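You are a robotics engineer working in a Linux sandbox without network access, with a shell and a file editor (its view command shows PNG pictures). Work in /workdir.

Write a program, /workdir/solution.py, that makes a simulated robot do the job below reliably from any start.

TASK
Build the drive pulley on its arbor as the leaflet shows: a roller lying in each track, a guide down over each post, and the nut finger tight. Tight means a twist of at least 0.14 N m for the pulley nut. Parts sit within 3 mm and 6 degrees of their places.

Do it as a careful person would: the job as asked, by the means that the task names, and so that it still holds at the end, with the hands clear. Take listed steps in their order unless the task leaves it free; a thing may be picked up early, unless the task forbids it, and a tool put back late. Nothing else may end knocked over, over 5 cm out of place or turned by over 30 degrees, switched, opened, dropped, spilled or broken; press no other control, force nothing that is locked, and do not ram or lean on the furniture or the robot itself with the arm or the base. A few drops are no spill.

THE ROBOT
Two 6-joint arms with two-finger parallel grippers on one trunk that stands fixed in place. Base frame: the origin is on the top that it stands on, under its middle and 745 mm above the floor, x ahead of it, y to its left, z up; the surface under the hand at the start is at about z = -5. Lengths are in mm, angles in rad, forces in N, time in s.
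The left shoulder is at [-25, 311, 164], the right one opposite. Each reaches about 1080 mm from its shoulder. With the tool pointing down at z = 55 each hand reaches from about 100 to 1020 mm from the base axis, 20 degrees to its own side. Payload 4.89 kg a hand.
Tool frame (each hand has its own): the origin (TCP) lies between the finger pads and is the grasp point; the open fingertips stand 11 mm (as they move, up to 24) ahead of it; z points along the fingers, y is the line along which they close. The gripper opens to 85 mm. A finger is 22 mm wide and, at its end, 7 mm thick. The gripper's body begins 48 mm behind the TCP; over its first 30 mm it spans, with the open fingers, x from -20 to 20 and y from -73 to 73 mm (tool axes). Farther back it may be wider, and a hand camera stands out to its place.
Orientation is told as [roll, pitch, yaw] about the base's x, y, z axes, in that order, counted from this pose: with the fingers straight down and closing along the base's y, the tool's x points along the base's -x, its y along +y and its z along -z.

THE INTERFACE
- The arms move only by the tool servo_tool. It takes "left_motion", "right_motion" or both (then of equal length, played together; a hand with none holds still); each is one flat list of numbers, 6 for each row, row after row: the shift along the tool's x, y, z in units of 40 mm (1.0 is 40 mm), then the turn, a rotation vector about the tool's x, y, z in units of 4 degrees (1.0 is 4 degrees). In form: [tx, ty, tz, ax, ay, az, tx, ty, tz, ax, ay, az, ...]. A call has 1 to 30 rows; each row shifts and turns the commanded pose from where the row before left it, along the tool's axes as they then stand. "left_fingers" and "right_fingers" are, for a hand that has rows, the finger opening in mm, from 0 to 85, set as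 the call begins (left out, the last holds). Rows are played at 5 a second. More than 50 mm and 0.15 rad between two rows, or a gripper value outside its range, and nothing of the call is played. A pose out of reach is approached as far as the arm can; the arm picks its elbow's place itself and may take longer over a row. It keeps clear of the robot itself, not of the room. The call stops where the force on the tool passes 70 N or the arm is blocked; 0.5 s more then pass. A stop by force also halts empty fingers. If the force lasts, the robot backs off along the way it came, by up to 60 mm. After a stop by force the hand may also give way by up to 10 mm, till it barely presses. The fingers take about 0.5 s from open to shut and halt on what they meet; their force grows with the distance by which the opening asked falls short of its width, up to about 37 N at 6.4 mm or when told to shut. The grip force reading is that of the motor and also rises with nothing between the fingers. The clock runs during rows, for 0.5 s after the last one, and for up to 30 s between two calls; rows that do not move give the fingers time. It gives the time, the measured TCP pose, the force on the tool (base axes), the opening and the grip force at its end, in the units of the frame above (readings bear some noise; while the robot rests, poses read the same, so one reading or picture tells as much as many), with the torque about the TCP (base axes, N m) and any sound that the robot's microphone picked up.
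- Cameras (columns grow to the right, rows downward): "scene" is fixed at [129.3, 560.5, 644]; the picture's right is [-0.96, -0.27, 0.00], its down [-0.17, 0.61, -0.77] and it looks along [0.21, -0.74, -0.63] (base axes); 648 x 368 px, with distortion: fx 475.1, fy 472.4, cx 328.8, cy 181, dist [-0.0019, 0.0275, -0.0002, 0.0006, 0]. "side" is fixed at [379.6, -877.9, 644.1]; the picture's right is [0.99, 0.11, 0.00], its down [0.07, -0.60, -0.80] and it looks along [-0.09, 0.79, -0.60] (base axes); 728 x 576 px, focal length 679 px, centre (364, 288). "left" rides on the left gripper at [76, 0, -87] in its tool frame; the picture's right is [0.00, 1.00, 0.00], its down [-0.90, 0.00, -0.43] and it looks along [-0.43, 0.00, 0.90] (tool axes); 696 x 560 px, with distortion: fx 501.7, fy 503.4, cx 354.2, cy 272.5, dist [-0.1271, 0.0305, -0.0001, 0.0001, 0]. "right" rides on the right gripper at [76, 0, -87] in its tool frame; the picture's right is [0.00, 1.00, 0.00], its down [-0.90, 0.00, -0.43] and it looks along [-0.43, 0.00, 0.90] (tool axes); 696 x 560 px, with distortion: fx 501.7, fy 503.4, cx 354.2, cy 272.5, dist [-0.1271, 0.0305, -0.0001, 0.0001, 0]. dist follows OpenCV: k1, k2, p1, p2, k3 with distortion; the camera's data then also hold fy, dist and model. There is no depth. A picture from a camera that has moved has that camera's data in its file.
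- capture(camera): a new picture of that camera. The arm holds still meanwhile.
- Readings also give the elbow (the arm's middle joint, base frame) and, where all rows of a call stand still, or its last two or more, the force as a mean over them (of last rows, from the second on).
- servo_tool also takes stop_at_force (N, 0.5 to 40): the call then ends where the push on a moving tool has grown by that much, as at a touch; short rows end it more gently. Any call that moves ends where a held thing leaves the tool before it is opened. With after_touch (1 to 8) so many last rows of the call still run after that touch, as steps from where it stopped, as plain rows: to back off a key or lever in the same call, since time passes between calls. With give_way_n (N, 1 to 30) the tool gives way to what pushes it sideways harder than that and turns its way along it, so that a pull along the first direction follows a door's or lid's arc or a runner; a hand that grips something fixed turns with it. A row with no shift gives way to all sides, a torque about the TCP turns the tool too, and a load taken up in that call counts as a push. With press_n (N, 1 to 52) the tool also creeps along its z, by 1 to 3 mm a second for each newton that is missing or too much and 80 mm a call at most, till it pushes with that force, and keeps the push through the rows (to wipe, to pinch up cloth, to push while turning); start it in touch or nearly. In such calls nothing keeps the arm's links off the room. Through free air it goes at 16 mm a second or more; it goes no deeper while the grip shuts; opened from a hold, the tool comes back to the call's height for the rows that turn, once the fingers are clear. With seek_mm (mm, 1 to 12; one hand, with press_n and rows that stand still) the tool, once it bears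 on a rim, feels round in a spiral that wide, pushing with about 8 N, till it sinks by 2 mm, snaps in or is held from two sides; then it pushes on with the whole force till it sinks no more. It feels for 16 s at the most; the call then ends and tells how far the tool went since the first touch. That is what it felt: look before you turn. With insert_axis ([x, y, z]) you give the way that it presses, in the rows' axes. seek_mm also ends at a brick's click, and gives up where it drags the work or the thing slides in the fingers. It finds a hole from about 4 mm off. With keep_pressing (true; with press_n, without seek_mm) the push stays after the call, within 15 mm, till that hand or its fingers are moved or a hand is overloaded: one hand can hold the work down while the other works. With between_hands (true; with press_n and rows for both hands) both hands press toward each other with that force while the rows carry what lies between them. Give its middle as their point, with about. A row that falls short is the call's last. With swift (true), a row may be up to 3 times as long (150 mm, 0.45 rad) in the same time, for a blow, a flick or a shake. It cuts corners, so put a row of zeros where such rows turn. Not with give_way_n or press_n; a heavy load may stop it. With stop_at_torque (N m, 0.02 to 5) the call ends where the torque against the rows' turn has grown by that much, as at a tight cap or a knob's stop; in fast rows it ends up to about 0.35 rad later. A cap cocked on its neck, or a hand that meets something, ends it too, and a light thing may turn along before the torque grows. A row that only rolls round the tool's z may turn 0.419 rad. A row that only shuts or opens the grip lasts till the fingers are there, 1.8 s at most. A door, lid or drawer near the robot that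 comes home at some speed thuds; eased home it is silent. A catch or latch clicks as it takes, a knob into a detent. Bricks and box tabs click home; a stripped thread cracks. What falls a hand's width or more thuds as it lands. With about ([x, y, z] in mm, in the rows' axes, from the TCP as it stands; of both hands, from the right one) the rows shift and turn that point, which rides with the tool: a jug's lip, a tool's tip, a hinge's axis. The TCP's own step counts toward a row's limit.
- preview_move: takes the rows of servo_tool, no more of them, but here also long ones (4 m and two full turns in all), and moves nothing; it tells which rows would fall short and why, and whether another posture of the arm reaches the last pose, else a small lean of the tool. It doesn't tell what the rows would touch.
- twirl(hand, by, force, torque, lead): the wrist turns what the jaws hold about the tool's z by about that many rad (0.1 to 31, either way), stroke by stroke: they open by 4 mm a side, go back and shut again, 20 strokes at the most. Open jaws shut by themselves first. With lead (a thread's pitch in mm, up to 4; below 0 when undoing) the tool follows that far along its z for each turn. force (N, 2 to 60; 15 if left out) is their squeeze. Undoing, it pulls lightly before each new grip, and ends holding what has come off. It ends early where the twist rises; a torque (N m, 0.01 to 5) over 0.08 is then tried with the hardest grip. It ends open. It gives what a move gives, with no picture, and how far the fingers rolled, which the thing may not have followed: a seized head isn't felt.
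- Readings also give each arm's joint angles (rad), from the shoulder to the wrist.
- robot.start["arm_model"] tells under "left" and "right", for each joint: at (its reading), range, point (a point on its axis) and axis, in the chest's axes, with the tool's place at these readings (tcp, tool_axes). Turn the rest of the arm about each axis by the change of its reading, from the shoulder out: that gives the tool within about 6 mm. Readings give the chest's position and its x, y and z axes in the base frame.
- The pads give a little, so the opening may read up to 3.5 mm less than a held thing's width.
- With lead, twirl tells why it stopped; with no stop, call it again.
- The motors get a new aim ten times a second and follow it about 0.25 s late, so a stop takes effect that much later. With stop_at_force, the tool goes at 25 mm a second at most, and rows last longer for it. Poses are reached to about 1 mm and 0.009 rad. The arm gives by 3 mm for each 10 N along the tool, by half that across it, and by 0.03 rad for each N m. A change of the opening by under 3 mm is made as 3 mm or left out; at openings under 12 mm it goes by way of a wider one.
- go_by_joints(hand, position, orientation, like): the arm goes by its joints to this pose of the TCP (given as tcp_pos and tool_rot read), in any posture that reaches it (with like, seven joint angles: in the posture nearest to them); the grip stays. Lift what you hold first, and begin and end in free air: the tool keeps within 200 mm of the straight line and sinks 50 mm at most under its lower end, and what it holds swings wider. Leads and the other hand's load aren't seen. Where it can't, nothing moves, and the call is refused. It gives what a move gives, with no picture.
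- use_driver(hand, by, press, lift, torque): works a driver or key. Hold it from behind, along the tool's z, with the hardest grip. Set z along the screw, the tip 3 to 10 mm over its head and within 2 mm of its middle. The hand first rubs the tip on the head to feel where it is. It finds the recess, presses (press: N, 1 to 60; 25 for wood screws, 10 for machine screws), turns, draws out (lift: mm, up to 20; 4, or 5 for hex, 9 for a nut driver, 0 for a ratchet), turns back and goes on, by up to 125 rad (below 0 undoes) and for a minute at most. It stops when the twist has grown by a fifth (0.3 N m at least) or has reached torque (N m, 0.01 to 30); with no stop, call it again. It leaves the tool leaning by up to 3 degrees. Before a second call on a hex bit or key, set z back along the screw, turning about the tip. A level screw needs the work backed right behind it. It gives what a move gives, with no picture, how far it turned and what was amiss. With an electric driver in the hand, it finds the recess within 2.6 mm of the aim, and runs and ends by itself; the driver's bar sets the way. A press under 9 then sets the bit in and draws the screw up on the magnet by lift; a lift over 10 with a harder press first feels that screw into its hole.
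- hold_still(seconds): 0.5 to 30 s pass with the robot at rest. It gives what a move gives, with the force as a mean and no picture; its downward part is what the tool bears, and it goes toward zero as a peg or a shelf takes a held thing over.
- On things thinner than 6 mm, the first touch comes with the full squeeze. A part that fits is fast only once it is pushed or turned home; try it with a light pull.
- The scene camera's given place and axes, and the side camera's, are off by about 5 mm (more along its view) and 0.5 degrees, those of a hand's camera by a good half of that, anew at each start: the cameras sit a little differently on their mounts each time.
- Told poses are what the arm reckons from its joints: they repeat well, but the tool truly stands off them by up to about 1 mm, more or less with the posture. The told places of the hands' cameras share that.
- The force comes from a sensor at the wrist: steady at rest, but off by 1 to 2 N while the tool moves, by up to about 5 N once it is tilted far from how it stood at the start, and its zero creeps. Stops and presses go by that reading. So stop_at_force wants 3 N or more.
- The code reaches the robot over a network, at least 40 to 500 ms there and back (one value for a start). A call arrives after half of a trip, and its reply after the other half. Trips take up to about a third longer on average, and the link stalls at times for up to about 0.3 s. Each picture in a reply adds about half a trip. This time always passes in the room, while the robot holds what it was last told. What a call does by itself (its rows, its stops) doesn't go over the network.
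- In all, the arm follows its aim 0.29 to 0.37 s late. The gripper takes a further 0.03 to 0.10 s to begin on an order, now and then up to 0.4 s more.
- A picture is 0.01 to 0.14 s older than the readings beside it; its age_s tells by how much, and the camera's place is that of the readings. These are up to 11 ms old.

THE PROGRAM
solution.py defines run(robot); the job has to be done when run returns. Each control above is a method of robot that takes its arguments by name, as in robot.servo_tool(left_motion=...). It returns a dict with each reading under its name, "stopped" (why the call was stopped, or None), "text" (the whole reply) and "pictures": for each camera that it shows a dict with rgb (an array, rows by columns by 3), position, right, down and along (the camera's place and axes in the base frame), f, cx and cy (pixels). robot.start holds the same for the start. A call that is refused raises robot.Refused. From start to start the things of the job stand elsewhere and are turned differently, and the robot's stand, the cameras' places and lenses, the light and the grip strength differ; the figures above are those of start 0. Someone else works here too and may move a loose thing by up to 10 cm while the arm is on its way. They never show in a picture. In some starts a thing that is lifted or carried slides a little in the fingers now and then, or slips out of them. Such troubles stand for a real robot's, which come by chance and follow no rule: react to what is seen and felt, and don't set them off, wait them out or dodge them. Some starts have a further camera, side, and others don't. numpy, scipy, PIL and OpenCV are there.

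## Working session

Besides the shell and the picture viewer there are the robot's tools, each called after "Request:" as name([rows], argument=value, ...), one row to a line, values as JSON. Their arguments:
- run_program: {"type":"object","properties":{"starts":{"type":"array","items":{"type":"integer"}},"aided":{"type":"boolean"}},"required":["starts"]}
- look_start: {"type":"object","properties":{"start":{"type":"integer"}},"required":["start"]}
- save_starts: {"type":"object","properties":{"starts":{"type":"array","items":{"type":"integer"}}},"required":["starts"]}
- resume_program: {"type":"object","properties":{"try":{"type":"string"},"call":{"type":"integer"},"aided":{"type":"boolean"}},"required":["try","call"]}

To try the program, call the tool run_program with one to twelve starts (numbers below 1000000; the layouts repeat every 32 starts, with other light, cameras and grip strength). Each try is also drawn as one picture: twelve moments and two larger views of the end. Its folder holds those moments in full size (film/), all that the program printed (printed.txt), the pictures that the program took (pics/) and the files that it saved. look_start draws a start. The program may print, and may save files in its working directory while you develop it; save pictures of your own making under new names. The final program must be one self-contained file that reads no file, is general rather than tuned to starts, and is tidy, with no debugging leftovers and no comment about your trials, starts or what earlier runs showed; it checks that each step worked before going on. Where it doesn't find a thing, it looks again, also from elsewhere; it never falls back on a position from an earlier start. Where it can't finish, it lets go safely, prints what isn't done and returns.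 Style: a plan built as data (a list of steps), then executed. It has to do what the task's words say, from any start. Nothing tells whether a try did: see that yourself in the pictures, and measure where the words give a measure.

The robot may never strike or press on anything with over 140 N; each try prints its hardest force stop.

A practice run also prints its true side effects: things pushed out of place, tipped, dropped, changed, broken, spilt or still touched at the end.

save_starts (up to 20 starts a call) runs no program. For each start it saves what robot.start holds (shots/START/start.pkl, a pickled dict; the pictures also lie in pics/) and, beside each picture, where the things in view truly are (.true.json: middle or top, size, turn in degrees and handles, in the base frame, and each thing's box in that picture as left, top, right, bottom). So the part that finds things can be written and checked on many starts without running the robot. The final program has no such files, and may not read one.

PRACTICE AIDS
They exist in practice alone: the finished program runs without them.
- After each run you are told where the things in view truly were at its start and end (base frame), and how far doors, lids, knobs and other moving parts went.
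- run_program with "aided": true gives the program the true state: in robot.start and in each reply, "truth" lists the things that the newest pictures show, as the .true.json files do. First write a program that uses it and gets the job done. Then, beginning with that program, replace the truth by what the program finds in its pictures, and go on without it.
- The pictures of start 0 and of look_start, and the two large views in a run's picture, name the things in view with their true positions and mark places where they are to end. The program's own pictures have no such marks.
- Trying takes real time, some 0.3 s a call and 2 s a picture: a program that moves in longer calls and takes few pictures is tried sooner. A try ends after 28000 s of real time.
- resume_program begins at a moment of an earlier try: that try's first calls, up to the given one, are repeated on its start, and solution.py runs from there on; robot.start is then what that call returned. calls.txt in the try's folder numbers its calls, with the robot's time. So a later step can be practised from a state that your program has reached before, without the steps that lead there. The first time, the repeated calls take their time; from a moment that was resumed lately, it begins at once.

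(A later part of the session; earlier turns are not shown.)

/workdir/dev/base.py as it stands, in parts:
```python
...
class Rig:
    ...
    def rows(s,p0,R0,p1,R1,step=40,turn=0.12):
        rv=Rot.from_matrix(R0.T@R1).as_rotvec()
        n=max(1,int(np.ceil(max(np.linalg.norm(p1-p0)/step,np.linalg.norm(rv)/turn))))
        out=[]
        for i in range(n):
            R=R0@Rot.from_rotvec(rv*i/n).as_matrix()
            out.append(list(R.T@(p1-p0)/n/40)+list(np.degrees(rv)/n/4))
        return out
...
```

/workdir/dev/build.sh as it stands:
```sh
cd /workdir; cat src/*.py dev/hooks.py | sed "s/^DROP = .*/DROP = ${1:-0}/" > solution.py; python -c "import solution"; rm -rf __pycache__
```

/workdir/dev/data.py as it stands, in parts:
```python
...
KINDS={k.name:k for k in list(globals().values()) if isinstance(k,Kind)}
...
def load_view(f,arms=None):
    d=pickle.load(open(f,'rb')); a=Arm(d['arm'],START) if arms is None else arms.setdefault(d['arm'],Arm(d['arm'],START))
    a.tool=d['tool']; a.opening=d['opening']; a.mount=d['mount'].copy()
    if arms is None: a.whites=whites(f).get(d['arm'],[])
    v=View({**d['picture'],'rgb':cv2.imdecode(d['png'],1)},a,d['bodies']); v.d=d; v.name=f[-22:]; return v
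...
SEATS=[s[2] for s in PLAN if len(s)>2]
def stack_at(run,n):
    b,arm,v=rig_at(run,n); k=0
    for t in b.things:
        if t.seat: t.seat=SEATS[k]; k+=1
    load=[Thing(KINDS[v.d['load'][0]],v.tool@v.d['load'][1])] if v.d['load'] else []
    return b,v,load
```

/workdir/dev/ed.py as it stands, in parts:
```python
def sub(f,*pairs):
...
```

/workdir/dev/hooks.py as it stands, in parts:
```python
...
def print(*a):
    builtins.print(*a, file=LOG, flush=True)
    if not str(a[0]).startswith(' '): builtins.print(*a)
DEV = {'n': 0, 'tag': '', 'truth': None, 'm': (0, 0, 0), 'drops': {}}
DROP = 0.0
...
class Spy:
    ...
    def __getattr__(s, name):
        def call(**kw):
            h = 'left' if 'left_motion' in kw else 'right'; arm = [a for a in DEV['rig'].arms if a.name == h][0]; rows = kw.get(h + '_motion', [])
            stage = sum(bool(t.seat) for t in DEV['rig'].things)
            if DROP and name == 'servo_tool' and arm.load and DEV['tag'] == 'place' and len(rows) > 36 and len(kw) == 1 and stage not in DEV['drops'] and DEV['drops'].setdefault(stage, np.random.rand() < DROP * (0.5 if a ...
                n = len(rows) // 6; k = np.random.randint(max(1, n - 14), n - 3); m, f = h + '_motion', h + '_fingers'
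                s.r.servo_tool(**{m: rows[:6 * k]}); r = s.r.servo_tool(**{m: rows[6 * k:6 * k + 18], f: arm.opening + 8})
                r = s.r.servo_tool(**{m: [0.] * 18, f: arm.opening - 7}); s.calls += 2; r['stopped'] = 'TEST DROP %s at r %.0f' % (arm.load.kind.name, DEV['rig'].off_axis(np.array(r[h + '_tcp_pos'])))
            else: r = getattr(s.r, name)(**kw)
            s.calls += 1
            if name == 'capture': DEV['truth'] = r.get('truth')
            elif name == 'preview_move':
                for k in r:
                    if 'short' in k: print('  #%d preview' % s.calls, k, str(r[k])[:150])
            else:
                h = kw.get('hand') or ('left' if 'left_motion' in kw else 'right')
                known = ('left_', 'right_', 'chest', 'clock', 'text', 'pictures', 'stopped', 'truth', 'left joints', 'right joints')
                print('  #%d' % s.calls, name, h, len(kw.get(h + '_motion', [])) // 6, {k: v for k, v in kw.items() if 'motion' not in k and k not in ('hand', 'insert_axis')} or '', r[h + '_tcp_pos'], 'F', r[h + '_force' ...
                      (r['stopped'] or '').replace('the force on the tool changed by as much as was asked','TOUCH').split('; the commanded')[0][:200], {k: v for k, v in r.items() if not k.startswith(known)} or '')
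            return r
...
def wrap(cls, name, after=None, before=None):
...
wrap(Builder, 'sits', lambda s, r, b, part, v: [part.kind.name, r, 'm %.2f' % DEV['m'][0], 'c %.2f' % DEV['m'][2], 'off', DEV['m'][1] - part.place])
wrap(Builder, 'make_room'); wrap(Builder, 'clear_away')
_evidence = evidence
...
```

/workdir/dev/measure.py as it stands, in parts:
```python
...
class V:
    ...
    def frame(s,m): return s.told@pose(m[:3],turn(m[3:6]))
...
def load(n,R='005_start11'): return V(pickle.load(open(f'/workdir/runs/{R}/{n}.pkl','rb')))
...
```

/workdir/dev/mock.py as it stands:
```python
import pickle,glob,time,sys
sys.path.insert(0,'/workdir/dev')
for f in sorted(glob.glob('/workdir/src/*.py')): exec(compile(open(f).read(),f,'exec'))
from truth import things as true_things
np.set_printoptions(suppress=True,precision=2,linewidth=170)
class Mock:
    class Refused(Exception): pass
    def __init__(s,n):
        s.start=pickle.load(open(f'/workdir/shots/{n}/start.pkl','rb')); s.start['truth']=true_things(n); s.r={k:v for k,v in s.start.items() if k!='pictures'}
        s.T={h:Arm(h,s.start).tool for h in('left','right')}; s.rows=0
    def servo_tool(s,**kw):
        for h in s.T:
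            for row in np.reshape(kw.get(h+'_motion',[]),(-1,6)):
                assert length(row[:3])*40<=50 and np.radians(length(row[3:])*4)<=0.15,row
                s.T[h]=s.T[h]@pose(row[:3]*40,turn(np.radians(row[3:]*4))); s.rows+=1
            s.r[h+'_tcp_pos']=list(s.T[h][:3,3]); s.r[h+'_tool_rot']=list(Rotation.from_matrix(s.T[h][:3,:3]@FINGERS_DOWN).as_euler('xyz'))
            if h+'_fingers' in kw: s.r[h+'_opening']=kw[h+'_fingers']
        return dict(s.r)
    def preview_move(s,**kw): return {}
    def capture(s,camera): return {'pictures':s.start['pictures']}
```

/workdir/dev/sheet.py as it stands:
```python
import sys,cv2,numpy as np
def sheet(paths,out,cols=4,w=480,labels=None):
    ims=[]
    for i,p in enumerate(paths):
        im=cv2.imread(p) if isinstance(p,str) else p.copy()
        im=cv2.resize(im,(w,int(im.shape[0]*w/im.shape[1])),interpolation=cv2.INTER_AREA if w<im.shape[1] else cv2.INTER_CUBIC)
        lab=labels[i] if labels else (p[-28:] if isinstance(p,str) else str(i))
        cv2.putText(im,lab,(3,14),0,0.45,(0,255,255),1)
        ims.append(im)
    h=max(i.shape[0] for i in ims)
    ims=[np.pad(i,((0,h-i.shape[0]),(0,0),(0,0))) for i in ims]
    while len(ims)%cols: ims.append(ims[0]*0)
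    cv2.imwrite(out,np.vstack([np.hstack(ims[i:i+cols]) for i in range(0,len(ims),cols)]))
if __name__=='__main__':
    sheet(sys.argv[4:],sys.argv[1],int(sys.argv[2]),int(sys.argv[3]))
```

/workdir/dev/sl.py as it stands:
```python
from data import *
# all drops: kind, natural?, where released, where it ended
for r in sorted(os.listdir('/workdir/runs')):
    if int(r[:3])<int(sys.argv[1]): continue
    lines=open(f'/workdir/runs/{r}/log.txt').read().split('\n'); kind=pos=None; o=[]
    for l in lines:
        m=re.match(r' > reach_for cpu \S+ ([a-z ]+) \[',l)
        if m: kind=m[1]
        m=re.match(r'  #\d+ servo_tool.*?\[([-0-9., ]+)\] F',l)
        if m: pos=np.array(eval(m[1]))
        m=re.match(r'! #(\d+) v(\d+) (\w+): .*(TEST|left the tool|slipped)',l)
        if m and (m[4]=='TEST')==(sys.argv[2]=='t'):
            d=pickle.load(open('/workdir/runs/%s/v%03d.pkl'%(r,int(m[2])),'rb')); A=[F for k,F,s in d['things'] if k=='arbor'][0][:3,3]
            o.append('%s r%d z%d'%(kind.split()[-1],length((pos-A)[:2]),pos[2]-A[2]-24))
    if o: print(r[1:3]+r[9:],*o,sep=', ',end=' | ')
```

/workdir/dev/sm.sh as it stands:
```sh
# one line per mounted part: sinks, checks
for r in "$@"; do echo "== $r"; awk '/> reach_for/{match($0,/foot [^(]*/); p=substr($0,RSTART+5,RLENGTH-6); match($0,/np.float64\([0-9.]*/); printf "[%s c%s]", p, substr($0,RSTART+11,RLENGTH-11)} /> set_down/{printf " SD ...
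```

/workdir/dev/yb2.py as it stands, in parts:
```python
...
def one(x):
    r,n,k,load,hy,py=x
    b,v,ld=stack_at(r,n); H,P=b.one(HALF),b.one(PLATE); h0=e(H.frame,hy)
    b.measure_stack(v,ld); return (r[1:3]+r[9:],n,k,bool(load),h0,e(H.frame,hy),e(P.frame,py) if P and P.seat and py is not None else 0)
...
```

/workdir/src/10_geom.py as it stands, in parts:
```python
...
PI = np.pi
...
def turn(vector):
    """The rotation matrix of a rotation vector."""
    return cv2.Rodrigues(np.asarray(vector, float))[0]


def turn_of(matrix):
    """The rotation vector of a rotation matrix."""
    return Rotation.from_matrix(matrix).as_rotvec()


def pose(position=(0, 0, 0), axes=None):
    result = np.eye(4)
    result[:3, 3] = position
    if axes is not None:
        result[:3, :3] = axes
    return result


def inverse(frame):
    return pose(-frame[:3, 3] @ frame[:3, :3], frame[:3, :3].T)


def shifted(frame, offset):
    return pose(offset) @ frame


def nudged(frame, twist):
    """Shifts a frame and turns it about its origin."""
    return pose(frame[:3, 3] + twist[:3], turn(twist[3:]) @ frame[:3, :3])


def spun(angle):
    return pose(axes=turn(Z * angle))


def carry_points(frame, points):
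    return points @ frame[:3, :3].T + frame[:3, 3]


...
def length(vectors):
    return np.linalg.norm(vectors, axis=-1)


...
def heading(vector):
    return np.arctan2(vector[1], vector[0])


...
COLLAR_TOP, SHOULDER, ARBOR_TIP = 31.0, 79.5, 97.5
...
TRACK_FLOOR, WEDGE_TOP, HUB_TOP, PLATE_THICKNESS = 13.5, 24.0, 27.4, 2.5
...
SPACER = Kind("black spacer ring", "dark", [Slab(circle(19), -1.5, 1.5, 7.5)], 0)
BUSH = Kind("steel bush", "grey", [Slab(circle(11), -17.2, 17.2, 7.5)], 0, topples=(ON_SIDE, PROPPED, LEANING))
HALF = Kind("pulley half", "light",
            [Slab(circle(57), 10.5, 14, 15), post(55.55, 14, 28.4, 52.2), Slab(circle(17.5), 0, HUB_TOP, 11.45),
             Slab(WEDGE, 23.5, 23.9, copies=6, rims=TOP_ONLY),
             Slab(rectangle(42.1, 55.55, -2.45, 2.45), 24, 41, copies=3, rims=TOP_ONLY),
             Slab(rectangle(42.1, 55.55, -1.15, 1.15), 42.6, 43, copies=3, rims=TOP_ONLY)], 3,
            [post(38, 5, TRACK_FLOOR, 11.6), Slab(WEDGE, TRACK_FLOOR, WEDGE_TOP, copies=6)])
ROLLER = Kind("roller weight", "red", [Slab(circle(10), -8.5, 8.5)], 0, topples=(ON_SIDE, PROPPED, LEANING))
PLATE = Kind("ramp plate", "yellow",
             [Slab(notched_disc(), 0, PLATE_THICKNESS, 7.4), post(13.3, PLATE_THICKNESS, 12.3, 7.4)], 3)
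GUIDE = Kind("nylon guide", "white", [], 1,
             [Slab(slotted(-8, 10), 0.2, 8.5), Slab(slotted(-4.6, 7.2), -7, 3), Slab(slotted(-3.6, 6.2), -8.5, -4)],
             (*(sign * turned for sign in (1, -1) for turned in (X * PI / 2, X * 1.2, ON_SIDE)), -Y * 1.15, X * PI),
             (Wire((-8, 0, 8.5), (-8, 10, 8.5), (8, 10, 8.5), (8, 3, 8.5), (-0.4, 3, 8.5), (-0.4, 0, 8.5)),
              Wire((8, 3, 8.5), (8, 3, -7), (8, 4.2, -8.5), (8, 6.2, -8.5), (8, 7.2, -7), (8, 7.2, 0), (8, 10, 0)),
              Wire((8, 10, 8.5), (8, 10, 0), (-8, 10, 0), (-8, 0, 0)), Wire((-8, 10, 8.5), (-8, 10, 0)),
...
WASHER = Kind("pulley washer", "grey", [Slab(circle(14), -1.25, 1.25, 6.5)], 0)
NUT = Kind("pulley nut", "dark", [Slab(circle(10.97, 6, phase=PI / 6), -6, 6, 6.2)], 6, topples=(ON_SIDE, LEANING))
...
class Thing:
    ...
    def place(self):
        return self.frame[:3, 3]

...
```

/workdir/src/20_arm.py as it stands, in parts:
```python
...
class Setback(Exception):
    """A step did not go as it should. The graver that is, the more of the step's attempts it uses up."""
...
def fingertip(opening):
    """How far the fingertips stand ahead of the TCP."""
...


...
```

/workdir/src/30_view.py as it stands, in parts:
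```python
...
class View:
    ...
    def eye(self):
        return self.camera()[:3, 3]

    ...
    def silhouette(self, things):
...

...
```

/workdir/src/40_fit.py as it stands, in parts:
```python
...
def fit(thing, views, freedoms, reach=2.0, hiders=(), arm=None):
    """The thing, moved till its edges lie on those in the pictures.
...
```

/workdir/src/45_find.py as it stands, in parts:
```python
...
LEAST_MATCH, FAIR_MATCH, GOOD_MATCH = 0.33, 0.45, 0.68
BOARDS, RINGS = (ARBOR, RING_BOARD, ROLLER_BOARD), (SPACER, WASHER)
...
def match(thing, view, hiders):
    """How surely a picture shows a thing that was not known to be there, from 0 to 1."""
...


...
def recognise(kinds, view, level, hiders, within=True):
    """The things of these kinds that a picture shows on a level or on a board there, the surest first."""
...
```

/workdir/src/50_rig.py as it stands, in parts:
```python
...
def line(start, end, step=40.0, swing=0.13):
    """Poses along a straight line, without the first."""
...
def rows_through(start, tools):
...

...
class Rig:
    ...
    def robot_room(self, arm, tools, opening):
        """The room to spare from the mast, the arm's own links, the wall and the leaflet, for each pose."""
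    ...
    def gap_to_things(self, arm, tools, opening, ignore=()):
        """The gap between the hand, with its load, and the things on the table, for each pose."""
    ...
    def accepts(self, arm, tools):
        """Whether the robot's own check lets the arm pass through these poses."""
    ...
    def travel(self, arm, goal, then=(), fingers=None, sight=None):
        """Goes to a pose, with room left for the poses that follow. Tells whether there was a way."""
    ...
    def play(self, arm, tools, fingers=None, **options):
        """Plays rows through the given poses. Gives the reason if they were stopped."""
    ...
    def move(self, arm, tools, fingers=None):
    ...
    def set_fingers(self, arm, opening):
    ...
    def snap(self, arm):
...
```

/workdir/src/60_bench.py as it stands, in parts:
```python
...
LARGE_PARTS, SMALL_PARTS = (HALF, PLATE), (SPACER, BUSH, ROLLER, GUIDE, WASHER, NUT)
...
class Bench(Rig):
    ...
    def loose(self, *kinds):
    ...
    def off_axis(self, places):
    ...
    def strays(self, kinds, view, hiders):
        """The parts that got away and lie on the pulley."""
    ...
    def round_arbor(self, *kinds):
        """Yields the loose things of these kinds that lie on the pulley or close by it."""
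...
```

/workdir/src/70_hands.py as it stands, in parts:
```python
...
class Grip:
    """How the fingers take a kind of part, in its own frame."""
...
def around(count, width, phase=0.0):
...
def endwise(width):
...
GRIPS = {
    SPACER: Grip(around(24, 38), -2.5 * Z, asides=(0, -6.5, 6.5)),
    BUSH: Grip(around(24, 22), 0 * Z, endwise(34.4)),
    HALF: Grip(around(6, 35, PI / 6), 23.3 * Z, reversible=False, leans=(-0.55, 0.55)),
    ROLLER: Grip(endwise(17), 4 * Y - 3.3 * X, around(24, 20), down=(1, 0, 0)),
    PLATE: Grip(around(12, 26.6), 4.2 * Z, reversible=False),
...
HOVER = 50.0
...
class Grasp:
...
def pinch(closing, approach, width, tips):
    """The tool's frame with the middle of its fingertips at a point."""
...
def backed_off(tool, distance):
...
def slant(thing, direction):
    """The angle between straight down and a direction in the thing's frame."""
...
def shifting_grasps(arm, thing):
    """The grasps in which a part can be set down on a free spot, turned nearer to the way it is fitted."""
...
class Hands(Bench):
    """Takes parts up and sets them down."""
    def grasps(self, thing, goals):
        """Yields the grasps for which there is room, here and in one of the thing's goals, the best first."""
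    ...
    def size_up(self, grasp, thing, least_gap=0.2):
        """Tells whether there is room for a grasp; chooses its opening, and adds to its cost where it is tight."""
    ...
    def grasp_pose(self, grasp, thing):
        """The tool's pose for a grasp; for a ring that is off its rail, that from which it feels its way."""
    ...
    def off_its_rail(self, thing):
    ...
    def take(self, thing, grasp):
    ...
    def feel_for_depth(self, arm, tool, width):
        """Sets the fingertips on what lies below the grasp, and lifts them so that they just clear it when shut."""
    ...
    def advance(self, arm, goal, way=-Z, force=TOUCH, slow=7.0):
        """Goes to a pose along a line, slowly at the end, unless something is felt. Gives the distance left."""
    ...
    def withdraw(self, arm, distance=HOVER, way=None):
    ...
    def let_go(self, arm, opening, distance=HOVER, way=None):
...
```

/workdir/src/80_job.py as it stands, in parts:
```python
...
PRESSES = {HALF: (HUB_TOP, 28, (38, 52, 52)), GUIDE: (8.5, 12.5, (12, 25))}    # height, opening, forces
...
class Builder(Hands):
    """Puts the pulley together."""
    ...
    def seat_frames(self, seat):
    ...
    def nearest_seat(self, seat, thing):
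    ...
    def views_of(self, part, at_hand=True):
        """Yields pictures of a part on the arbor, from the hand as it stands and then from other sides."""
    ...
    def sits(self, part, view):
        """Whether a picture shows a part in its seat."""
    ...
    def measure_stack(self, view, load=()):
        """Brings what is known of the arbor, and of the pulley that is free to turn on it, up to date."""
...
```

```bash
cd /workdir/dev; grep -n -B3 -A1 "70\b.* N\|passed\|too hard\|limit" ../runs/033_start23/log.txt | cut -c1-260 | head -12; cat ed.py; grep -n "grasp_pose\|off_its_rail\|\.leans\|\.asides\|GRIPS" ../src/*.py *.py | cut -c1-110
```

```text
14-  #13 servo_tool right 12 {'stop_at_force': 5.0} [374.8, -220.3, 27.9] F [-1.3, 1.6, 0.0] o 37.2 t 2087.9 stopped in row 11 (right hand): TOUCH 
15-  #14 servo_tool right 3  [375.2, -220.3, 27.7] F [-3.1, 0.7, 10.6] o 37.7 t 2089.2  
16-  #15 servo_tool right 3 {'right_fingers': 26.0} [374.7, -220.7, 29.2] F [-12.7, -1.2, 25.8] o 27.6 t 2091.0  
17:  #16 servo_tool right 19  [374.6, -220.5, 31.7] F [-0.8, 1.7, -0.8] o 26.0 t 2092.2 stopped in row 4 (right hand): the force on the tool passed its limit at 70 N (the readings are from after the stop) {'stops so far': '1, the hardest at 70 N'}
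18-  view 4 right  eye [ 370. -145.  119.]
19-0 -4 2 touch -0.7 at -0.2 10.6 shut 1.3 25.8 27.6 lifted 26.0 [-4.  0.  0.]
20:  #18 servo_tool right 2  [375.3, -220.5, 31.2] F [-1.0, 1.7, 1.9] o 26.0 t 2093.6  {'stops so far': '1, the hardest at 70 N'}
21:  #19 servo_tool right 3 {'right_fingers': 37.0} [375.0, -220.4, 30.3] F [-1.1, 1.6, -1.4] o 36.8 t 2095.2  {'stops so far': '1, the hardest at 70 N'}
22:  #20 servo_tool right 4  [375.6, -220.2, 52.5] F [-0.2, 1.2, -1.8] o 36.8 t 2096.7  {'stops so far': '1, the hardest at 70 N'}
23-  view 5 right  eye [ 370. -144.  140.]
24:  #22 servo_tool right 3 {'right_fingers': 37.0} [371.0, -213.5, 54.6] F [-0.9, 1.8, -1.1] o 36.8 t 2098.3  {'stops so far': '1, the hardest at 70 N'}
25:  #23 servo_tool right 12 {'stop_at_force': 5.0} [371.1, -213.5, 29.5] F [-0.5, 2.3, -0.2] o 36.8 t 2101.1 stopped in row 11 (right hand): TOUCH {'stops so far': '1, the hardest at 70 N'}
def sub(f,*pairs):
    import glob
    f=glob.glob('/workdir/src/%s*'%f)[0] if f[0].isdigit() else f
    s=open(f).read()
    for a,b in zip(pairs[::2],pairs[1::2]):
        if isinstance(a,tuple):
            i=s.index(a[0]); j=s.index(a[1],i) if a[1] else len(s); s=s[:i]+b+s[j:]
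        else:
            assert a in s,(f,a); s=s.replace(a,b)
    open(f,'w').write(s)
../src/70_hands.py:25:GRIPS = {
../src/70_hands.py:76:    grip = GRIPS[thing.kind]
../src/70_hands.py:81:    for guise, (closing, width), lean, aside in itertools.product(guises, grip.closings,
../src/70_hands.py:91:    grip = GRIPS[thing.kind]
../src/70_hands.py:151:        arm, tool = grasp.arm, self.grasp_pose(grasp, thing)
../src/70_hands.py:176:    def grasp_pose(self, grasp, thing):
../src/70_hands.py:179:        return backed_off(tool, 0.5 - GRIPS[thing.kind].tips[2]) if self.off_its_rail(t
../src/70_hands.py:181:    def off_its_rail(self, thing):
../src/70_hands.py:212:                tool = self.grasp_pose(grasp, thing)
../src/70_hands.py:221:            if self.size_up(grasp, thing, -0.6) and self.accepts(grasp.arm, [self.grasp
../src/70_hands.py:226:        arm, tool = grasp.arm, self.grasp_pose(grasp, thing)
../src/70_hands.py:229:        if self.off_its_rail(thing):
../src/80_job.py:224:        level, firm = nut.place[2] + GRIPS[NUT].tips[2] + fingertip(19), 0
```

```bash
cd /workdir/dev; cat > p.py <<'E'
from ed import sub
sub('70',
'''    tips: np.ndarray     # where the middle between the fingertips is then
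''','''    tips: np.ndarray     # the point down to which the fingertips then reach
''',
('    leans: tuple = (0.0,)','    down: tuple'),
'''    stances: tuple = ((0, 0),)    # leans of the hand, each with how far aside it then stands; to either side
''',
('GRIPS = {','TILTS ='),
'''GRIPS = {
    SPACER: Grip(around(24, 38), -2.5 * Z, stances=((0, 0), (0, 6.5))),
    BUSH: Grip(around(24, 22), 0 * Z, endwise(34.4)),
    HALF: Grip(around(6, 35, PI / 6), 17.55 * Z, reversible=False, stances=((0.55, 6),)),    # corners into the tracks
    ROLLER: Grip(endwise(17), 4 * Y - 3.3 * X, around(24, 20), down=(1, 0, 0)),
    PLATE: Grip(around(12, 26.6), 4.2 * Z, reversible=False),
    GUIDE: Grip(around(2, 20, PI / 2), 2 * Z, around(2, 16), reversible=False),
    WASHER: Grip(around(24, 28), -4 * Z, stances=((0, 0), (0, 6.5))),
    NUT: Grip(around(6, 19), -2.8 * Z, around(6, 21, PI / 6) + endwise(12)),
}
# Upright fingers would ride over a ring that lies flat, so their corners feel their way down beside it.
GRIPS_BY_FEEL = {ring: Grip(GRIPS[ring].closings, 0.5 * Z, stances=((0.35, 8.5), (0.65, 7.5))) for ring in RINGS}
''',
'''    fitting: bool        # whether it can go onto the arbor so
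''','''    fitting: bool        # whether it can go onto the arbor so
    by_feel: bool = False
''',
'''def fitting_grasps(arm, thing):''','''def fitting_grasps(arm, thing, by_feel):''',
'''    grip = GRIPS[thing.kind]
    straight, guises''','''    grip = (GRIPS_BY_FEEL if by_feel else GRIPS)[thing.kind]
    straight, guises''',
('    for guise, (closing, width), lean, aside','def shifting_grasps'),
'''    stances = sorted({(side * lean, side * aside) for lean, aside in grip.stances for side in (1, -1)})
    for guise, (closing, width), (lean, aside) in itertools.product(guises, grip.closings, stances):
        tips = grip.tips + aside * np.cross(closing, straight) - 11 * abs(np.sin(lean)) * straight
        tool = pinch(closing, turn(closing * lean) @ straight, width, tips)
        if slant(thing, (guise @ tool)[:3, 2]) < 0.85:
            cost = 4 * slant(thing, guise[:3, :3] @ straight) + (2 * abs(lean) or 0.6 * abs(aside))
            yield Grasp(arm, guise @ tool, width, cost, inverse(tool), straight, True, by_feel)


''',
'''        grasps = [grasp for arm in self.calibrated for sort in (fitting_grasps, shifting_grasps)
                  for grasp in sort(arm, thing)]
''','''        grasps = [grasp for arm in self.calibrated
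                  for grasp in (*fitting_grasps(arm, thing, self.off_its_rail(thing)), *shifting_grasps(arm, thing))]
''',
('    def grasp_pose','    def off_its_rail'),'',
'''            if self.size_up(grasp, thing, -0.6) and self.accepts(grasp.arm, [self.grasp_pose(grasp, thing)]):
''','''            if (grasp.by_feel == self.off_its_rail(thing) and self.size_up(grasp, thing, -0.6)
                    and self.accepts(grasp.arm, [thing.frame @ grasp.frame])):
''',
'self.grasp_pose(grasp, thing)','thing.frame @ grasp.frame',
'''        if self.off_its_rail(thing):
            tool = self.feel_for_depth''','''        if grasp.by_feel:
            self.feel_for_depth''',
('    def feel_for_depth','    def advance'),
'''    def feel_for_depth(self, arm, tool, width):
        """Sets the fingertips on what lies below the grasp, and lifts them so that they just reach it when shut."""
        self.advance(arm, shifted(tool, 3 * Z), tool[:3, 2], slow=3)
        if self.advance(arm, shifted(tool, -6.5 * Z)) > 7:
            self.withdraw(arm)
            raise Setback("the fingers met something too early")
        tool = backed_off(arm.tool, fingertip(width) - fingertip(arm.opening))
        self.move(arm, [backed_off(tool, 3), tool, tool])

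''',
'''        self.play(arm, line(arm.tool, shifted(arm.tool, 30 * Z), 10))
''','''        up, back = line(arm.tool, shifted(arm.tool, 30 * Z), 10), line(arm.tool, backed_off(arm.tool, HOVER), 10)
        gaps = [self.gap_to_things(arm, np.array(way), arm.opening).min() for way in (up, back)]
        self.play(arm, back if gaps[0] < min(1, gaps[1] - 2) else up)
''')
sub('60',
('    def strays','    def in_plain_sight'),
'''    def strays(self, kinds, view, hiders):
        """The parts that got away and lie on the pulley, or have caught on the shaft."""
        half, plate, found = self.one(HALF), self.one(PLATE), []
        for kind in set(self.astray).intersection(kinds):
            if kind in PERCHES:
                perched = recognise([kind], view, self.table + PERCHES[kind], hiders)
                found += [thing for thing in perched if self.off_axis(thing.place) < 6 and thing.score > FAIR_MATCH]
            if kind in SMALL_PARTS and half and half.seat:
                level = plate.place[2] + PLATE_THICKNESS if plate and plate.seat else half.place[2] + WEDGE_TOP
                others = [thing for thing in hiders + found if thing.kind is kind]
                found += recognise([kind], view, level, hiders, view.silhouette([half]) & ~view.silhouette(others))
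        return found

''',
'CROWDING = 100.0\n','''CROWDING = 100.0
PERCHES = {HALF: 65.0, PLATE: 76.5, NUT: 96.0}    # how high a part stays that falls onto the shaft
''')
E
python p.py; cat data.py | head -60; sed -n 1,30p yb2.py
```

```text
from mock import *
from sheet import sheet
import os,re
START=pickle.load(open('/workdir/shots/0/start.pkl','rb'))
KINDS={k.name:k for k in list(globals().values()) if isinstance(k,Kind)}
RAIL=KINDS['rail']=Kind("rail", "yellow", [Slab(rectangle(-30, 30, -4, 4), BOARD, RAIL_TOP)], 2)
def whites(f):
    r=f.split('/')[3]; c='/tmp/white_%s.pkl'%r
    if not os.path.exists(c):
        arms={}
        for g in sorted(glob.glob(f'/workdir/runs/{r}/v*.pkl'))[:30]: load_view(g,arms)
        pickle.dump({k:a.whites for k,a in arms.items()},open(c+str(os.getpid()),'wb')); os.rename(c+str(os.getpid()),c)
    return pickle.load(open(c,'rb'))
def load_view(f,arms=None):
    d=pickle.load(open(f,'rb')); a=Arm(d['arm'],START) if arms is None else arms.setdefault(d['arm'],Arm(d['arm'],START))
    a.tool=d['tool']; a.opening=d['opening']; a.mount=d['mount'].copy()
    if arms is None: a.whites=whites(f).get(d['arm'],[])
    v=View({**d['picture'],'rgb':cv2.imdecode(d['png'],1)},a,d['bodies']); v.d=d; v.name=f[-22:]; return v
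def load_run(r):
    arms={}; return [load_view(f,arms) for f in sorted(glob.glob(f'/workdir/runs/{r}/v*.pkl'))]
def bgr(v): return v.rgb[:,:,::-1].copy()
RUNS=['008_start0','008_start8']+['009_start%d'%k for k in (25,2,4,10,14,15,20,21,23,24,28,30)]
def from_truth(t):
    k=KINDS[t['name']]; c=np.array(t['centre']); y=np.radians(t['yaw']); lo,hi=t['foot_top_z']
    if k in(LEAFLET,RING_BOARD,ROLLER_BOARD): return Thing(k,pose([*c[:2],lo],turn(Z*(y+PI/2))))
    if k in(HALF,PLATE): return Thing(k,pose([*c[:2],lo],turn(Z*(y+PI/6))))
    if k is ROLLER and hi-lo>18.5: return Thing(k,pose(c,turn(Z*y)@turn(Y*PI/2)))
    if k is BUSH and t['tilt']>45: return Thing(k,pose(c,turn(Z*y)@turn(X*PI/2)))
    return Thing(k,pose(c,turn(Z*y)))
def run_truth(vs):
    out={}
    for v in vs:
        for t in v.d['truth'] or []: out[(t['name'],tuple(np.round(np.array(t['centre'][:2])/4)))]=t
    return [from_truth(t) for t in out.values() if t['name'] in KINDS]
def overlay(v,things,scale=1,crop=None,hiders=(),labels=True,gamma=.75):
    im=(255*(bgr(v)/255.)**gamma).astype(np.uint8); im[~v.open]=im[~v.open]*0.7+np.array([40,0,0])
    lo=np.zeros(2,int)
    if crop is not None:
        c=v.project(crop[0]); r=crop[1]*v.scale(crop[0]); lo=np.rint(c-r).astype(int); n=int(2*r)
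        im=cv2.warpAffine(im,np.float32([[1,0,-lo[0]],[0,1,-lo[1]]]),(n,n)); scale=crop[2]/n
    im=cv2.resize(im,None,fx=scale,fy=scale,interpolation=cv2.INTER_CUBIC)
    for t in things:
        P,_=outline(t,v,v.relief([h for h in hiders if h is not t]))
        for q in (v.project(carry_points(t.frame,P))-lo+.5)*scale-.5: cv2.circle(im,tuple(int(round(x)) for x in q),1 if scale>2.5 else 0,(255,0,255),-1)
        if labels and len(P): cv2.putText(im,t.kind.name.split()[-1 if t.kind not in(ROLLER,SPACER) else -2]+(' %.2f'%t.score if getattr(t,'score',0) else ''),tuple(int(x) for x in (v.project(t.place)-lo)*scale+12),0,.4,(0,255,255),1)
    return im
def load_old(n,R='005_start11'):
    d=pickle.load(open(f'/workdir/runs/{R}/{n}.pkl','rb')); return d
def rig_at(run,n,other=None):
    """A mock Builder in the state of a saved view."""
    v=load_view('/workdir/runs/%s/v%03d.pkl'%(run,n)); m=Mock(0); b=Builder(m); d=v.d
    b.things=[Thing(KINDS[k],F,0.5,f or None) for k,F,f in d['things']]; b.table=d['table']; b.unseen_up_to=0
    ar=b.one(ARBOR); b.wall=ar.frame[:3,0],ar.frame[:3,0]@ar.place+WALL_BEHIND_ARBOR
    arm=[a for a in b.arms if a.name==d['arm']][0]; o=b.other(arm); b.active=arm; b.calibrated={a:0 for a in b.arms}
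    def put(a,T,op):
        a.tool=a.aim=m.T[a.name]=T; a.opening=op; m.r[a.name+'_opening']=op
    put(arm,d['tool'],d['opening']); arm.mount=d['mount']
    ps=o.tools(np.array(PARKINGS)); put(o,ps[0] if other is None else ps[np.argmin(length(ps[:,:3,3]-other))],85.); b.parked.add(o)
    v.arm=arm
    return b,arm,v
from data import *
import multiprocessing as mp
cv2.setNumThreads(1)
L=pickle.load(open('/tmp/yb.pkl','rb'))
L=[x for i,x in enumerate(L) if (9<=x[2]<=12 and (x[3] or x[2]==10)) or i%6==0]
L=[x for x in L if x[0] not in('027_start15','027_start29')]
if len(sys.argv)>1: L=[x for x in L if eval(sys.argv[1])]
e=lambda F,y:round(float((np.degrees(heading(F[:3,0]))-30-y+60)%120-60),1)
def one(x):
    r,n,k,load,hy,py=x
    b,v,ld=stack_at(r,n); H,P=b.one(HALF),b.one(PLATE); h0=e(H.frame,hy)
    b.measure_stack(v,ld); return (r[1:3]+r[9:],n,k,bool(load),h0,e(H.frame,hy),e(P.frame,py) if P and P.seat and py is not None else 0)
with mp.Pool(2) as p: R=p.map(one,L,8)
for k in ((3,8),(9,9),(10,10),(11,12),(13,20)):
  for ld in (0,1):
    S=[x for x in R if k[0]<=x[2]<=k[1] and x[3]==ld]
    if S: A=np.array([x[4:] for x in S]); print(k,ld,len(S),'rms',np.sqrt((np.clip(A,-2,2)**2).mean(0)),[(x[0],x[1],*x[4:]) for x in S if max(abs(x[5]),abs(x[6]))>1.6][:9])
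```

```bash
cd /workdir/dev; cat > p.py <<'E'
from ed import sub
sub('60','''            if kind in PERCHES:
                perched = recognise([kind], view, self.table + PERCHES[kind], hiders)
''','''            if kind in PERCHES and not any(thing.kind is kind for thing in hiders):
                perched = recognise([kind], view, self.table + PERCHES[kind], [])
''')
sub('80',
'seat.finish(self, self.active, part)','seat.finish(self, part)',
'''        part = Thing(seat.kind, self.seat_frames(seat)[0], seat=seat)
        if seat.kind in self.astray and all(self.sits(part, view) for view in self.views_of(part, at_hand=False)):
''','''        if seat.kind not in self.astray:
            return None
        part = Thing(seat.kind, self.seat_frames(seat)[0], seat=seat)
        for half, _ in self.round_arbor(HALF) if seat.kind is HALF else []:
            if self.off_axis(half.place) < 1.5:    # it has begun to grip the bush
                half.frame, half.seat = pose(part.place, half.frame[:3, :3]), seat
                return half
            break
        if all(self.sits(part, view) for view in self.views_of(part, at_hand=False)):
''',
('    def press_home','        proud = self.advance'),
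'''    def come_over(self, part, height, opening):
        """Brings a hand over a part on the arbor, upright. Gives the arm, and the pose in which its fingertips
        are at a height above the part's origin."""
        tools = [pinch(part.frame[:3, :3] @ closing, -Z, opening, part.place + height * Z)
                 for closing, _ in GRIPS[part.kind].closings]
        for arm in sorted(self.calibrated, key=lambda arm: arm is not self.active):
            for tool in sorted(tools, key=lambda tool: -tool[:3, 1] @ arm.tool[:3, 1]):
                above = pose([*tool[:2, 3], self.table + ARBOR_TIP + 45], tool[:3, :3])
                if self.robot_room(arm, np.array([above, tool]), opening).min() > 0 and self.travel(arm, above, [tool], opening):
                    return arm, tool
        raise Setback(f"no hand can get over the {part.kind.name}")

    def rise(self, arm):
        self.withdraw(arm, self.table + ARBOR_TIP + 50 - arm.aim[2, 3], Z)

    def press_home(self, part):
        """Feels how high a part sits, and pushes it down with a fingertip on either side of what it slides on."""
        top, opening, forces = PRESSES[part.kind]
        arm, tool = self.come_over(part, top, opening)
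''',
'''                self.let_go(arm, opening + 20, tool[2, 3] + height + 10 - arm.aim[2, 3])
''','''                self.set_fingers(arm, opening + 20)
                self.rise(arm)
''',
'''        self.withdraw(arm, tool[2, 3] + height + 10 - arm.aim[2, 3])
''','''        self.rise(arm)
''',
('    def tighten','        for _ in range(7):'),
'''    def square_up(self, plate):
        """Turns the plate by its hub if the posts don't stand in the middle of its notches."""
        for _ in range(2):
            self.measure_stack(self.snap(self.active))
            twist = turn_of(self.nearest_seat(plate.seat, plate)[:3, :3] @ plate.frame[:3, :3].T)
            if length(twist) < 0.03:
                return
            arm, tool = self.come_over(plate, GRIPS[PLATE].tips[2], 37)
            if self.advance(arm, tool) < 1.5:
                self.set_fingers(arm, 20)
                self.move(arm, [nudged(tool, np.r_[0, 0, 0, twist])] * 2)
                self.set_fingers(arm, 37)
            self.rise(arm)

    def tighten(self, nut):
        """Turns the nut till it has stood the twist twice running, and is down on the washer."""
        arm, level, firm = self.active, nut.place[2] + GRIPS[NUT].tips[2] + fingertip(19), 0
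        if arm.tool[2, 3] > level + 25 or self.off_axis(arm.tool[:3, 3]) > 5:
            arm, tool = self.come_over(nut, GRIPS[NUT].tips[2] + 4, 32)
            self.advance(arm, tool)
''',
'pose(34.5 * Z), turns=3))','pose(34.5 * Z), turns=3, finish=Builder.square_up))')
E
python p.py; sed -n 60,80p data.py; cat > mh.py <<'E'
from data import *
import multiprocessing as mp
cv2.setNumThreads(1)
L=[]
for f in sorted(glob.glob('/workdir/runs/0[23][09]_*/log.txt')):
    n=None
    for l in open(f):
        m=re.match(r'  view (\d+) \w+ measure_hold',l)
        if m: n=int(m[1])
        if l.startswith(' > measure_hold') and n:
            g=f[:-7]+'v%03d.pkl'%n; d=pickle.load(open(g,'rb'))
            if d['load'] and d['load'][0] in('pulley half','ramp plate') and d['truth']: L.append(g)
def one(g):
    v=load_view(g); d=v.d; k=KINDS[d['load'][0]]; held=Thing(k,d['tool']@d['load'][1]); c=d['tool'][:3,1]
    t=[t for t in d['truth'] if t['name']==k.name]
    if not t: return None
    t=t[0]; B=np.array([np.cross(c,Z),c,Z]); out=[]
    for fz,ft,reaches in((0,0,()),(.02,.001,(2,)),(2,.001,(5,2)),(2,.05,(5,2))):
        fr=np.diag([3,.5,fz,.001,ft,.1])@np.kron(np.eye(2),B); h=held
        for r in reaches: h=fit(h,[v],fr,r)
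        out.append([*B@(np.r_[h.place[:2],h.foot]-[*t['centre'][:2],t['foot_top_z'][0]]),(np.degrees(heading(h.frame[:3,0]))-30-t['yaw']+60)%120-60,np.degrees(np.arccos(min(1,h.frame[2,2])))-t['tilt']])
    return g[14:],k.name,np.array(out)
with mp.Pool(2) as p: R=[r for r in p.map(one,L) if r]
for k in('pulley half','ramp plate'):
    S=[r for r in R if r[1]==k]; A=np.array([r[2] for r in S]); print(k,len(S)); print(np.c_[np.median(A,0),A.std(0)])
    for r in S:
        if abs(r[2][:,:3]).max()>1.8 or abs(r[2][:,3:]).max()>2: print(r[0],*r[2].round(1))
E
./py mh.py
```

```text
    return b,arm,v
SEATS=[s[2] for s in PLAN if len(s)>2]
def stack_at(run,n):
    b,arm,v=rig_at(run,n); k=0
    for t in b.things:
        if t.seat: t.seat=SEATS[k]; k+=1
    load=[Thing(KINDS[v.d['load'][0]],v.tool@v.d['load'][1])] if v.d['load'] else []
    return b,v,load
pulley half 24
[[-0.14 -0.16  0.34  0.14  0.15  0.48  0.44  1.85  0.37  1.37]
 [ 0.06 -0.01  0.34  0.06  0.16  0.62  0.41  1.85  0.41  1.37]
 [ 0.17 -0.02  0.91  0.07  0.17  0.74  0.42  1.44  0.42  1.37]
 [ 0.19 -0.02  0.88  0.05  0.22  0.78  0.43  1.4   0.41  1.2 ]]
029_start43/v066.pkl [-1.3 -0.8 -0.6 -0.2  0. ] [-1.6 -0.7 -0.6 -0.1  0. ] [-1.8 -0.7 -0.1 -0.   0.1] [-1.6 -0.7 -0.1 -0.   0.3]
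029_start60/v047.pkl [-0.1  0.5  1.6  0.1  0.2] [0.1 0.5 1.6 0.2 0.2] [0.2 0.5 2.2 0.2 0.2] [0.4 0.5 2.2 0.2 0.6]
030_start35/v045.pkl [-0.2  0.   8.1 -0.  -4.7] [ 0.1  0.1  8.1  0.  -4.7] [ 0.3  0.3  5.8  0.1 -4.7] [ 1.1  0.4  5.8  0.  -3.5]
030_start36/v062.pkl [-0.3 -0.2  4.6  1.2 -4.9] [-0.3 -0.4  4.6  1.6 -4.9] [-0.5 -0.4  5.1  1.8 -4.9] [-0.9 -0.5  4.8  1.7 -4.4]
ramp plate 19
[[ 0.08  0.03  0.24 -0.1   0.21  0.4   0.36  0.92  1.01  0.2 ]
 [-0.13  0.01  0.24  0.1   0.2   0.45  0.4   0.92  0.86  0.2 ]
 [-0.29  0.04  0.86  0.02  0.19  0.46  0.44  0.68  0.31  0.2 ]
 [-0.31  0.04  0.86  0.04  0.23  0.45  0.44  0.68  0.32  0.19]]
029_start60/v075.pkl [ 0.2  0.2  1.5  0.4 -0.7] [-0.1  0.1  1.5  0.1 -0.7] [-0.2  0.1  2.   0.2 -0.7] [-0.2  0.1  1.7  0.2 -0.5]
030_start23/v149.pkl [-0.   0.1  0.9 -0.2  0.3] [0.  0.2 0.9 0.1 0.3] [-0.3  0.3  1.9 -0.2  0.3] [-0.3  0.3  1.9 -0.2  0.3]
030_start40/v102.pkl [-0.5  0.6  3.3 -4.4  0.1] [-0.9  0.6  3.3 -3.5  0.1] [-0.3  0.4  0.5  0.2  0.1] [-0.2  0.3 -0.   0.2  0.4]
```

```bash
cd /workdir/dev; cat > p.py <<'E'
from ed import sub
sub('70',('        closing = arm.tool[:3, 1]\n','        arm.load.frame = inverse'),
'''        closing, held = arm.tool[:3, 1], arm.held
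        sag, reaches = (1.5, (5, 2)) if held.kind is PLATE else (0.02, (2,))    # only a broad outline shows its height
        freedoms = np.diag([3, 0.5, sag, 0.001, 0.001, 0.1]) @ np.kron(np.eye(2), [np.cross(closing, Z), closing, Z])
        for reach in reaches:
            held = fit(held, [view], freedoms, reach)
''')
E
python p.py; ./py sl.py 22 n | cut -c1-150; sh sm.sh 030_start55 030_start42 | cut -c1-150 | head -24; cat wh.py vk.py
```

```text
235, weight r80 z85 | 236, ring r198 z62, half r145 z49 | 245, half r224 z131, weight r300 z44, plate r127 z117 | 2511, half r106 z133, weight r98 z98
== 030_start55
[18.3 0.76 c0.6] 1.33 +0.91 spacer;[8.3 0.56 c19.7] SD [0.4 0.77 c0.1] ! NO0.00[-0.1 0.71 c0.1] -0.17 +0.76 bush;[1.0 0.74 c0.1] 30.47 P +0.70 half;[0
== 030_start42
[-1.2 0.88 c5.1] SD [8.3 0.83 c0.7] SD [17.9 0.84 c0.2] 0.15 +0.88 spacer;[-2.6 0.79 c10.3] SD [-2.2 0.83 c1.6] ! NO0.02[8.3 0.74 c18.4] SD [-2.3 0.77
from data import *
# wh.py run word from: views that truly show a kind
r=sys.argv[1]; o=[]
for f in sorted(glob.glob(f'/workdir/runs/{r}/v*.pkl'))[int(sys.argv[3])-1:]:
    d=pickle.load(open(f,'rb'))
    for t in d['truth'] or []:
        if sys.argv[2] in t['name']: o.append(f[-7:-4]+d['arm'][0]+'%d'%length(np.array(t['centre'])-d['picture']['position'])); T=t
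print(*o[:25]); print(T)
from data import *
# vk.py run kindword radius px n n ..: crops round the true place of the thing of that kind nearest the picture's middle, with what recognise finds
r=sys.argv[1]; word=sys.argv[2]; R=float(sys.argv[3]); px=int(sys.argv[4]); ims=[]; L=[]
for n in sys.argv[5:]:
    rr=r
    if ':' in n: rr,n=n.split(':'); rr=r.split('_')[0]+'_start'+rr
    v=load_view('/workdir/runs/%s/v%03d.pkl'%(rr,int(n)))
    th=[Thing(KINDS[k],F,0,f) for k,F,f in v.d['things']]
    if v.d['load']: th.append(Thing(KINDS[v.d['load'][0]],v.tool@v.d['load'][1]))
    aim=v.project(carry_points(v.tool,Z*(75 if v.d['tag']=='reach_for' else 25))) if v.d['tag'] in('reach_for','measure_hold') else v.centre
    ts=[t for t in v.d['truth'] or [] if word in t['name']] or [dict(centre=t.place,yaw=0,tilt=-1) for t in th if word in t.kind.name]
    t=min(ts,key=lambda t:length(v.project(np.array(t['centre']))-aim)); c=np.array(t['centre'])
    if v.d['tag'] in('fetch','survey','make_room'):
        th=[x for x in th if x.seat or x.kind not in SMALL_PARTS+(RAIL,RAILS)]; th=th+recognise(SMALL_PARTS,v,v.d['table'],th)
    th=[x for x in th if x.kind is not LEAFLET and length(x.place-c)<R+x.kind.radius]
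    ims.append(overlay(v,th,1.5,crop=(c,R,px),hiders=th)); L.append('%s %s %s y%d t%d'%(rr[9:],n,v.d['tag'][:5],t['yaw'],t['tilt']))
sheet(ims,'/tmp/a.png',min(len(ims),1500//px),px,L)
```

```bash
cd /workdir/dev; PYTHONPATH=.:$PYTHONPATH python sl.py 22 n | cut -c1-2000; grep -h "^!" ../runs/030_start55/log.txt | tail -3;  grep -h "^!" ../runs/030_start42/log.txt | tail -3
```

```text
235, weight r80 z85 | 236, ring r198 z62, half r145 z49 | 245, half r224 z131, weight r300 z44, plate r127 z117 | 2511, half r106 z133, weight r98 z98 | 2515, half r10 z85 | 2520, half r241 z108 | 2523, weight r155 z126, guide r87 z123 | 2530, half r171 z126, weight r199 z75 | 254, guide r86 z91 | 257, guide r201 z35, plate r331 z35 | 258, ring r0 z111 | 2610, bush r322 z76, bush r292 z130 | 2717, guide r178 z123 | 2723, bush r44 z130 | 2726, weight r73 z126 | 2729, half r110 z132 | 278, ring r1 z110, ring r1 z33, bush r121 z130 | 2918, weight r138 z126 | 2923, bush r97 z55 | 2939, ring r60 z111, guide r85 z124 | 2965, half r120 z132 | 3023, bush r51 z130, half r273 z131, washer r155 z114 | 3035, weight r92 z127 | 3036, half r202 z51, nut r123 z33 | 3039, half r236 z50, guide r218 z64, guide r189 z63, nut r128 z116 | 3042, bush r146 z129 | 3046, weight r139 z99 | 
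! #360 v75 place: TEST DROP ramp plate at r 37
! #525 v123 fetch: no ramp plate was found within reach
! #690 v171 fetch: no ramp plate was found within reach
! #610 v142 place: TEST DROP ramp plate at r 8
! #772 v190 fetch: no ramp plate was found within reach
! #931 v238 fetch: no ramp plate was found within reach
```

```bash
cd /workdir/dev; cat > p.py <<'E'
from ed import sub
sub('hooks.py',
"np.random.rand() < DROP * (0.5 if arm.load.kind is ROLLER else 1)):","np.random.rand() < {ROLLER: 0.2 * DROP, WASHER: 0.8, SPACER: 0.5, PLATE: 0}.get(arm.load.kind, DROP)):",
"            else: r = getattr(s.r, name)(**kw)\n",
"""            elif DROP and name == 'servo_tool' and arm.load and DEV['tag'] == 'sink' and -stage - 1 not in DEV['drops'] and DEV['drops'].setdefault(-stage - 1, np.random.rand() < {HALF: 0.5, PLATE: 0.3, NUT: 0.5}.get(arm.load.kind, 0)):
                k = np.random.randint(1, min(24, len(rows) // 6 - 14)); m, f = h + '_motion', h + '_fingers'
                s.r.servo_tool(**{m: rows[:6 * k]}); r = s.r.servo_tool(**{m: [0.] * 18, f: arm.opening + 8})
                r = s.r.servo_tool(**{m: rows_through(arm.aim, [shifted(arm.aim, 25 * Z)] * 3)})
                r = s.r.servo_tool(**{m: [0.] * 18, f: arm.opening - 7}); s.calls += 3; r['stopped'] = 'TEST DROP'; print('! HOVER DROP', arm.load.kind.name, k)
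            else: r = getattr(s.r, name)(**kw)
""",
"wrap(Builder, 'make_room');","""_mh = Hands.measure_hold
def mh(s, a):
    v = _mh(s, a)
    if DROP and a.load.kind is PLATE and np.random.rand() < 0.6: a.load.frame = a.load.frame @ spun(np.random.choice([-0.07, 0.07])); print('! TEST TWIST')
    return v
Hands.measure_hold = mh
wrap(Builder, 'square_up'); wrap(Builder, 'come_over'); wrap(Builder, 'found_in', lambda s, r, b, seat: [bool(r)])
wrap(Builder, 'make_room');""")
E
python p.py; cat build.sh; sh build.sh 0.15; cat > t.py <<'E'
from data import *
b,v,ld=stack_at('030_start23',252); arm=b.active
w=b.loose(WASHER)[0]; print(w.place,b.off_its_rail(w))
for g in itertools.islice(b.grasps(w,b.seat_frames(SEATS[-2])),4): print(g.arm.name,round(g.cost,1),g.opening,g.by_feel,(w.frame@g.frame)[:3,2],b.gap_to_things(g.arm,(w.frame@g.frame)[None],g.width,[w]))
print(b.come_over(b.one(PLATE),4.2,37)[1][:3,3], b.come_over(b.one(GUIDE),8.5,12.5)[1][:3,3], b.come_over(b.one(HALF),27,28)[1][:3,3]); b.rise(b.active); print(b.active.tool[:3,3])
h=Thing(HALF,pose([300,200,b.table]))
for g in itertools.islice(fitting_grasps(arm,h,False),2): print(g.cost,carry_points(g.frame,Z*fingertip(35)))
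try: b.take(w,next(b.grasps(w,())))
except Setback as e: print(e)
E
./py t.py
```

```text
cd /workdir; cat src/*.py dev/hooks.py | sed "s/^DROP = .*/DROP = ${1:-0}/" > solution.py; python -c "import solution"; rm -rf __pycache__
[ 374.26 -220.12    6.2 ] True
right 0.8 42 True [-0.03  0.34 -0.94] [1.94]
right 0.9 42 True [ 0.06  0.34 -0.94] [1.94]
right 1.5 42 True [-0.05  0.6  -0.8 ] [1.94]
left 1.9 42 True [-0.03  0.34 -0.94] [1.94]
[310.73 -54.56  91.36] [320.66 -14.74  99.3 ] [311.34 -55.18  80.56]
[311.34 -55.18 144.16]
1.1 [ 3.  -5.2 23.3]
1.1 [-3.   5.2 23.3]
the fingers missed the pulley washer
```

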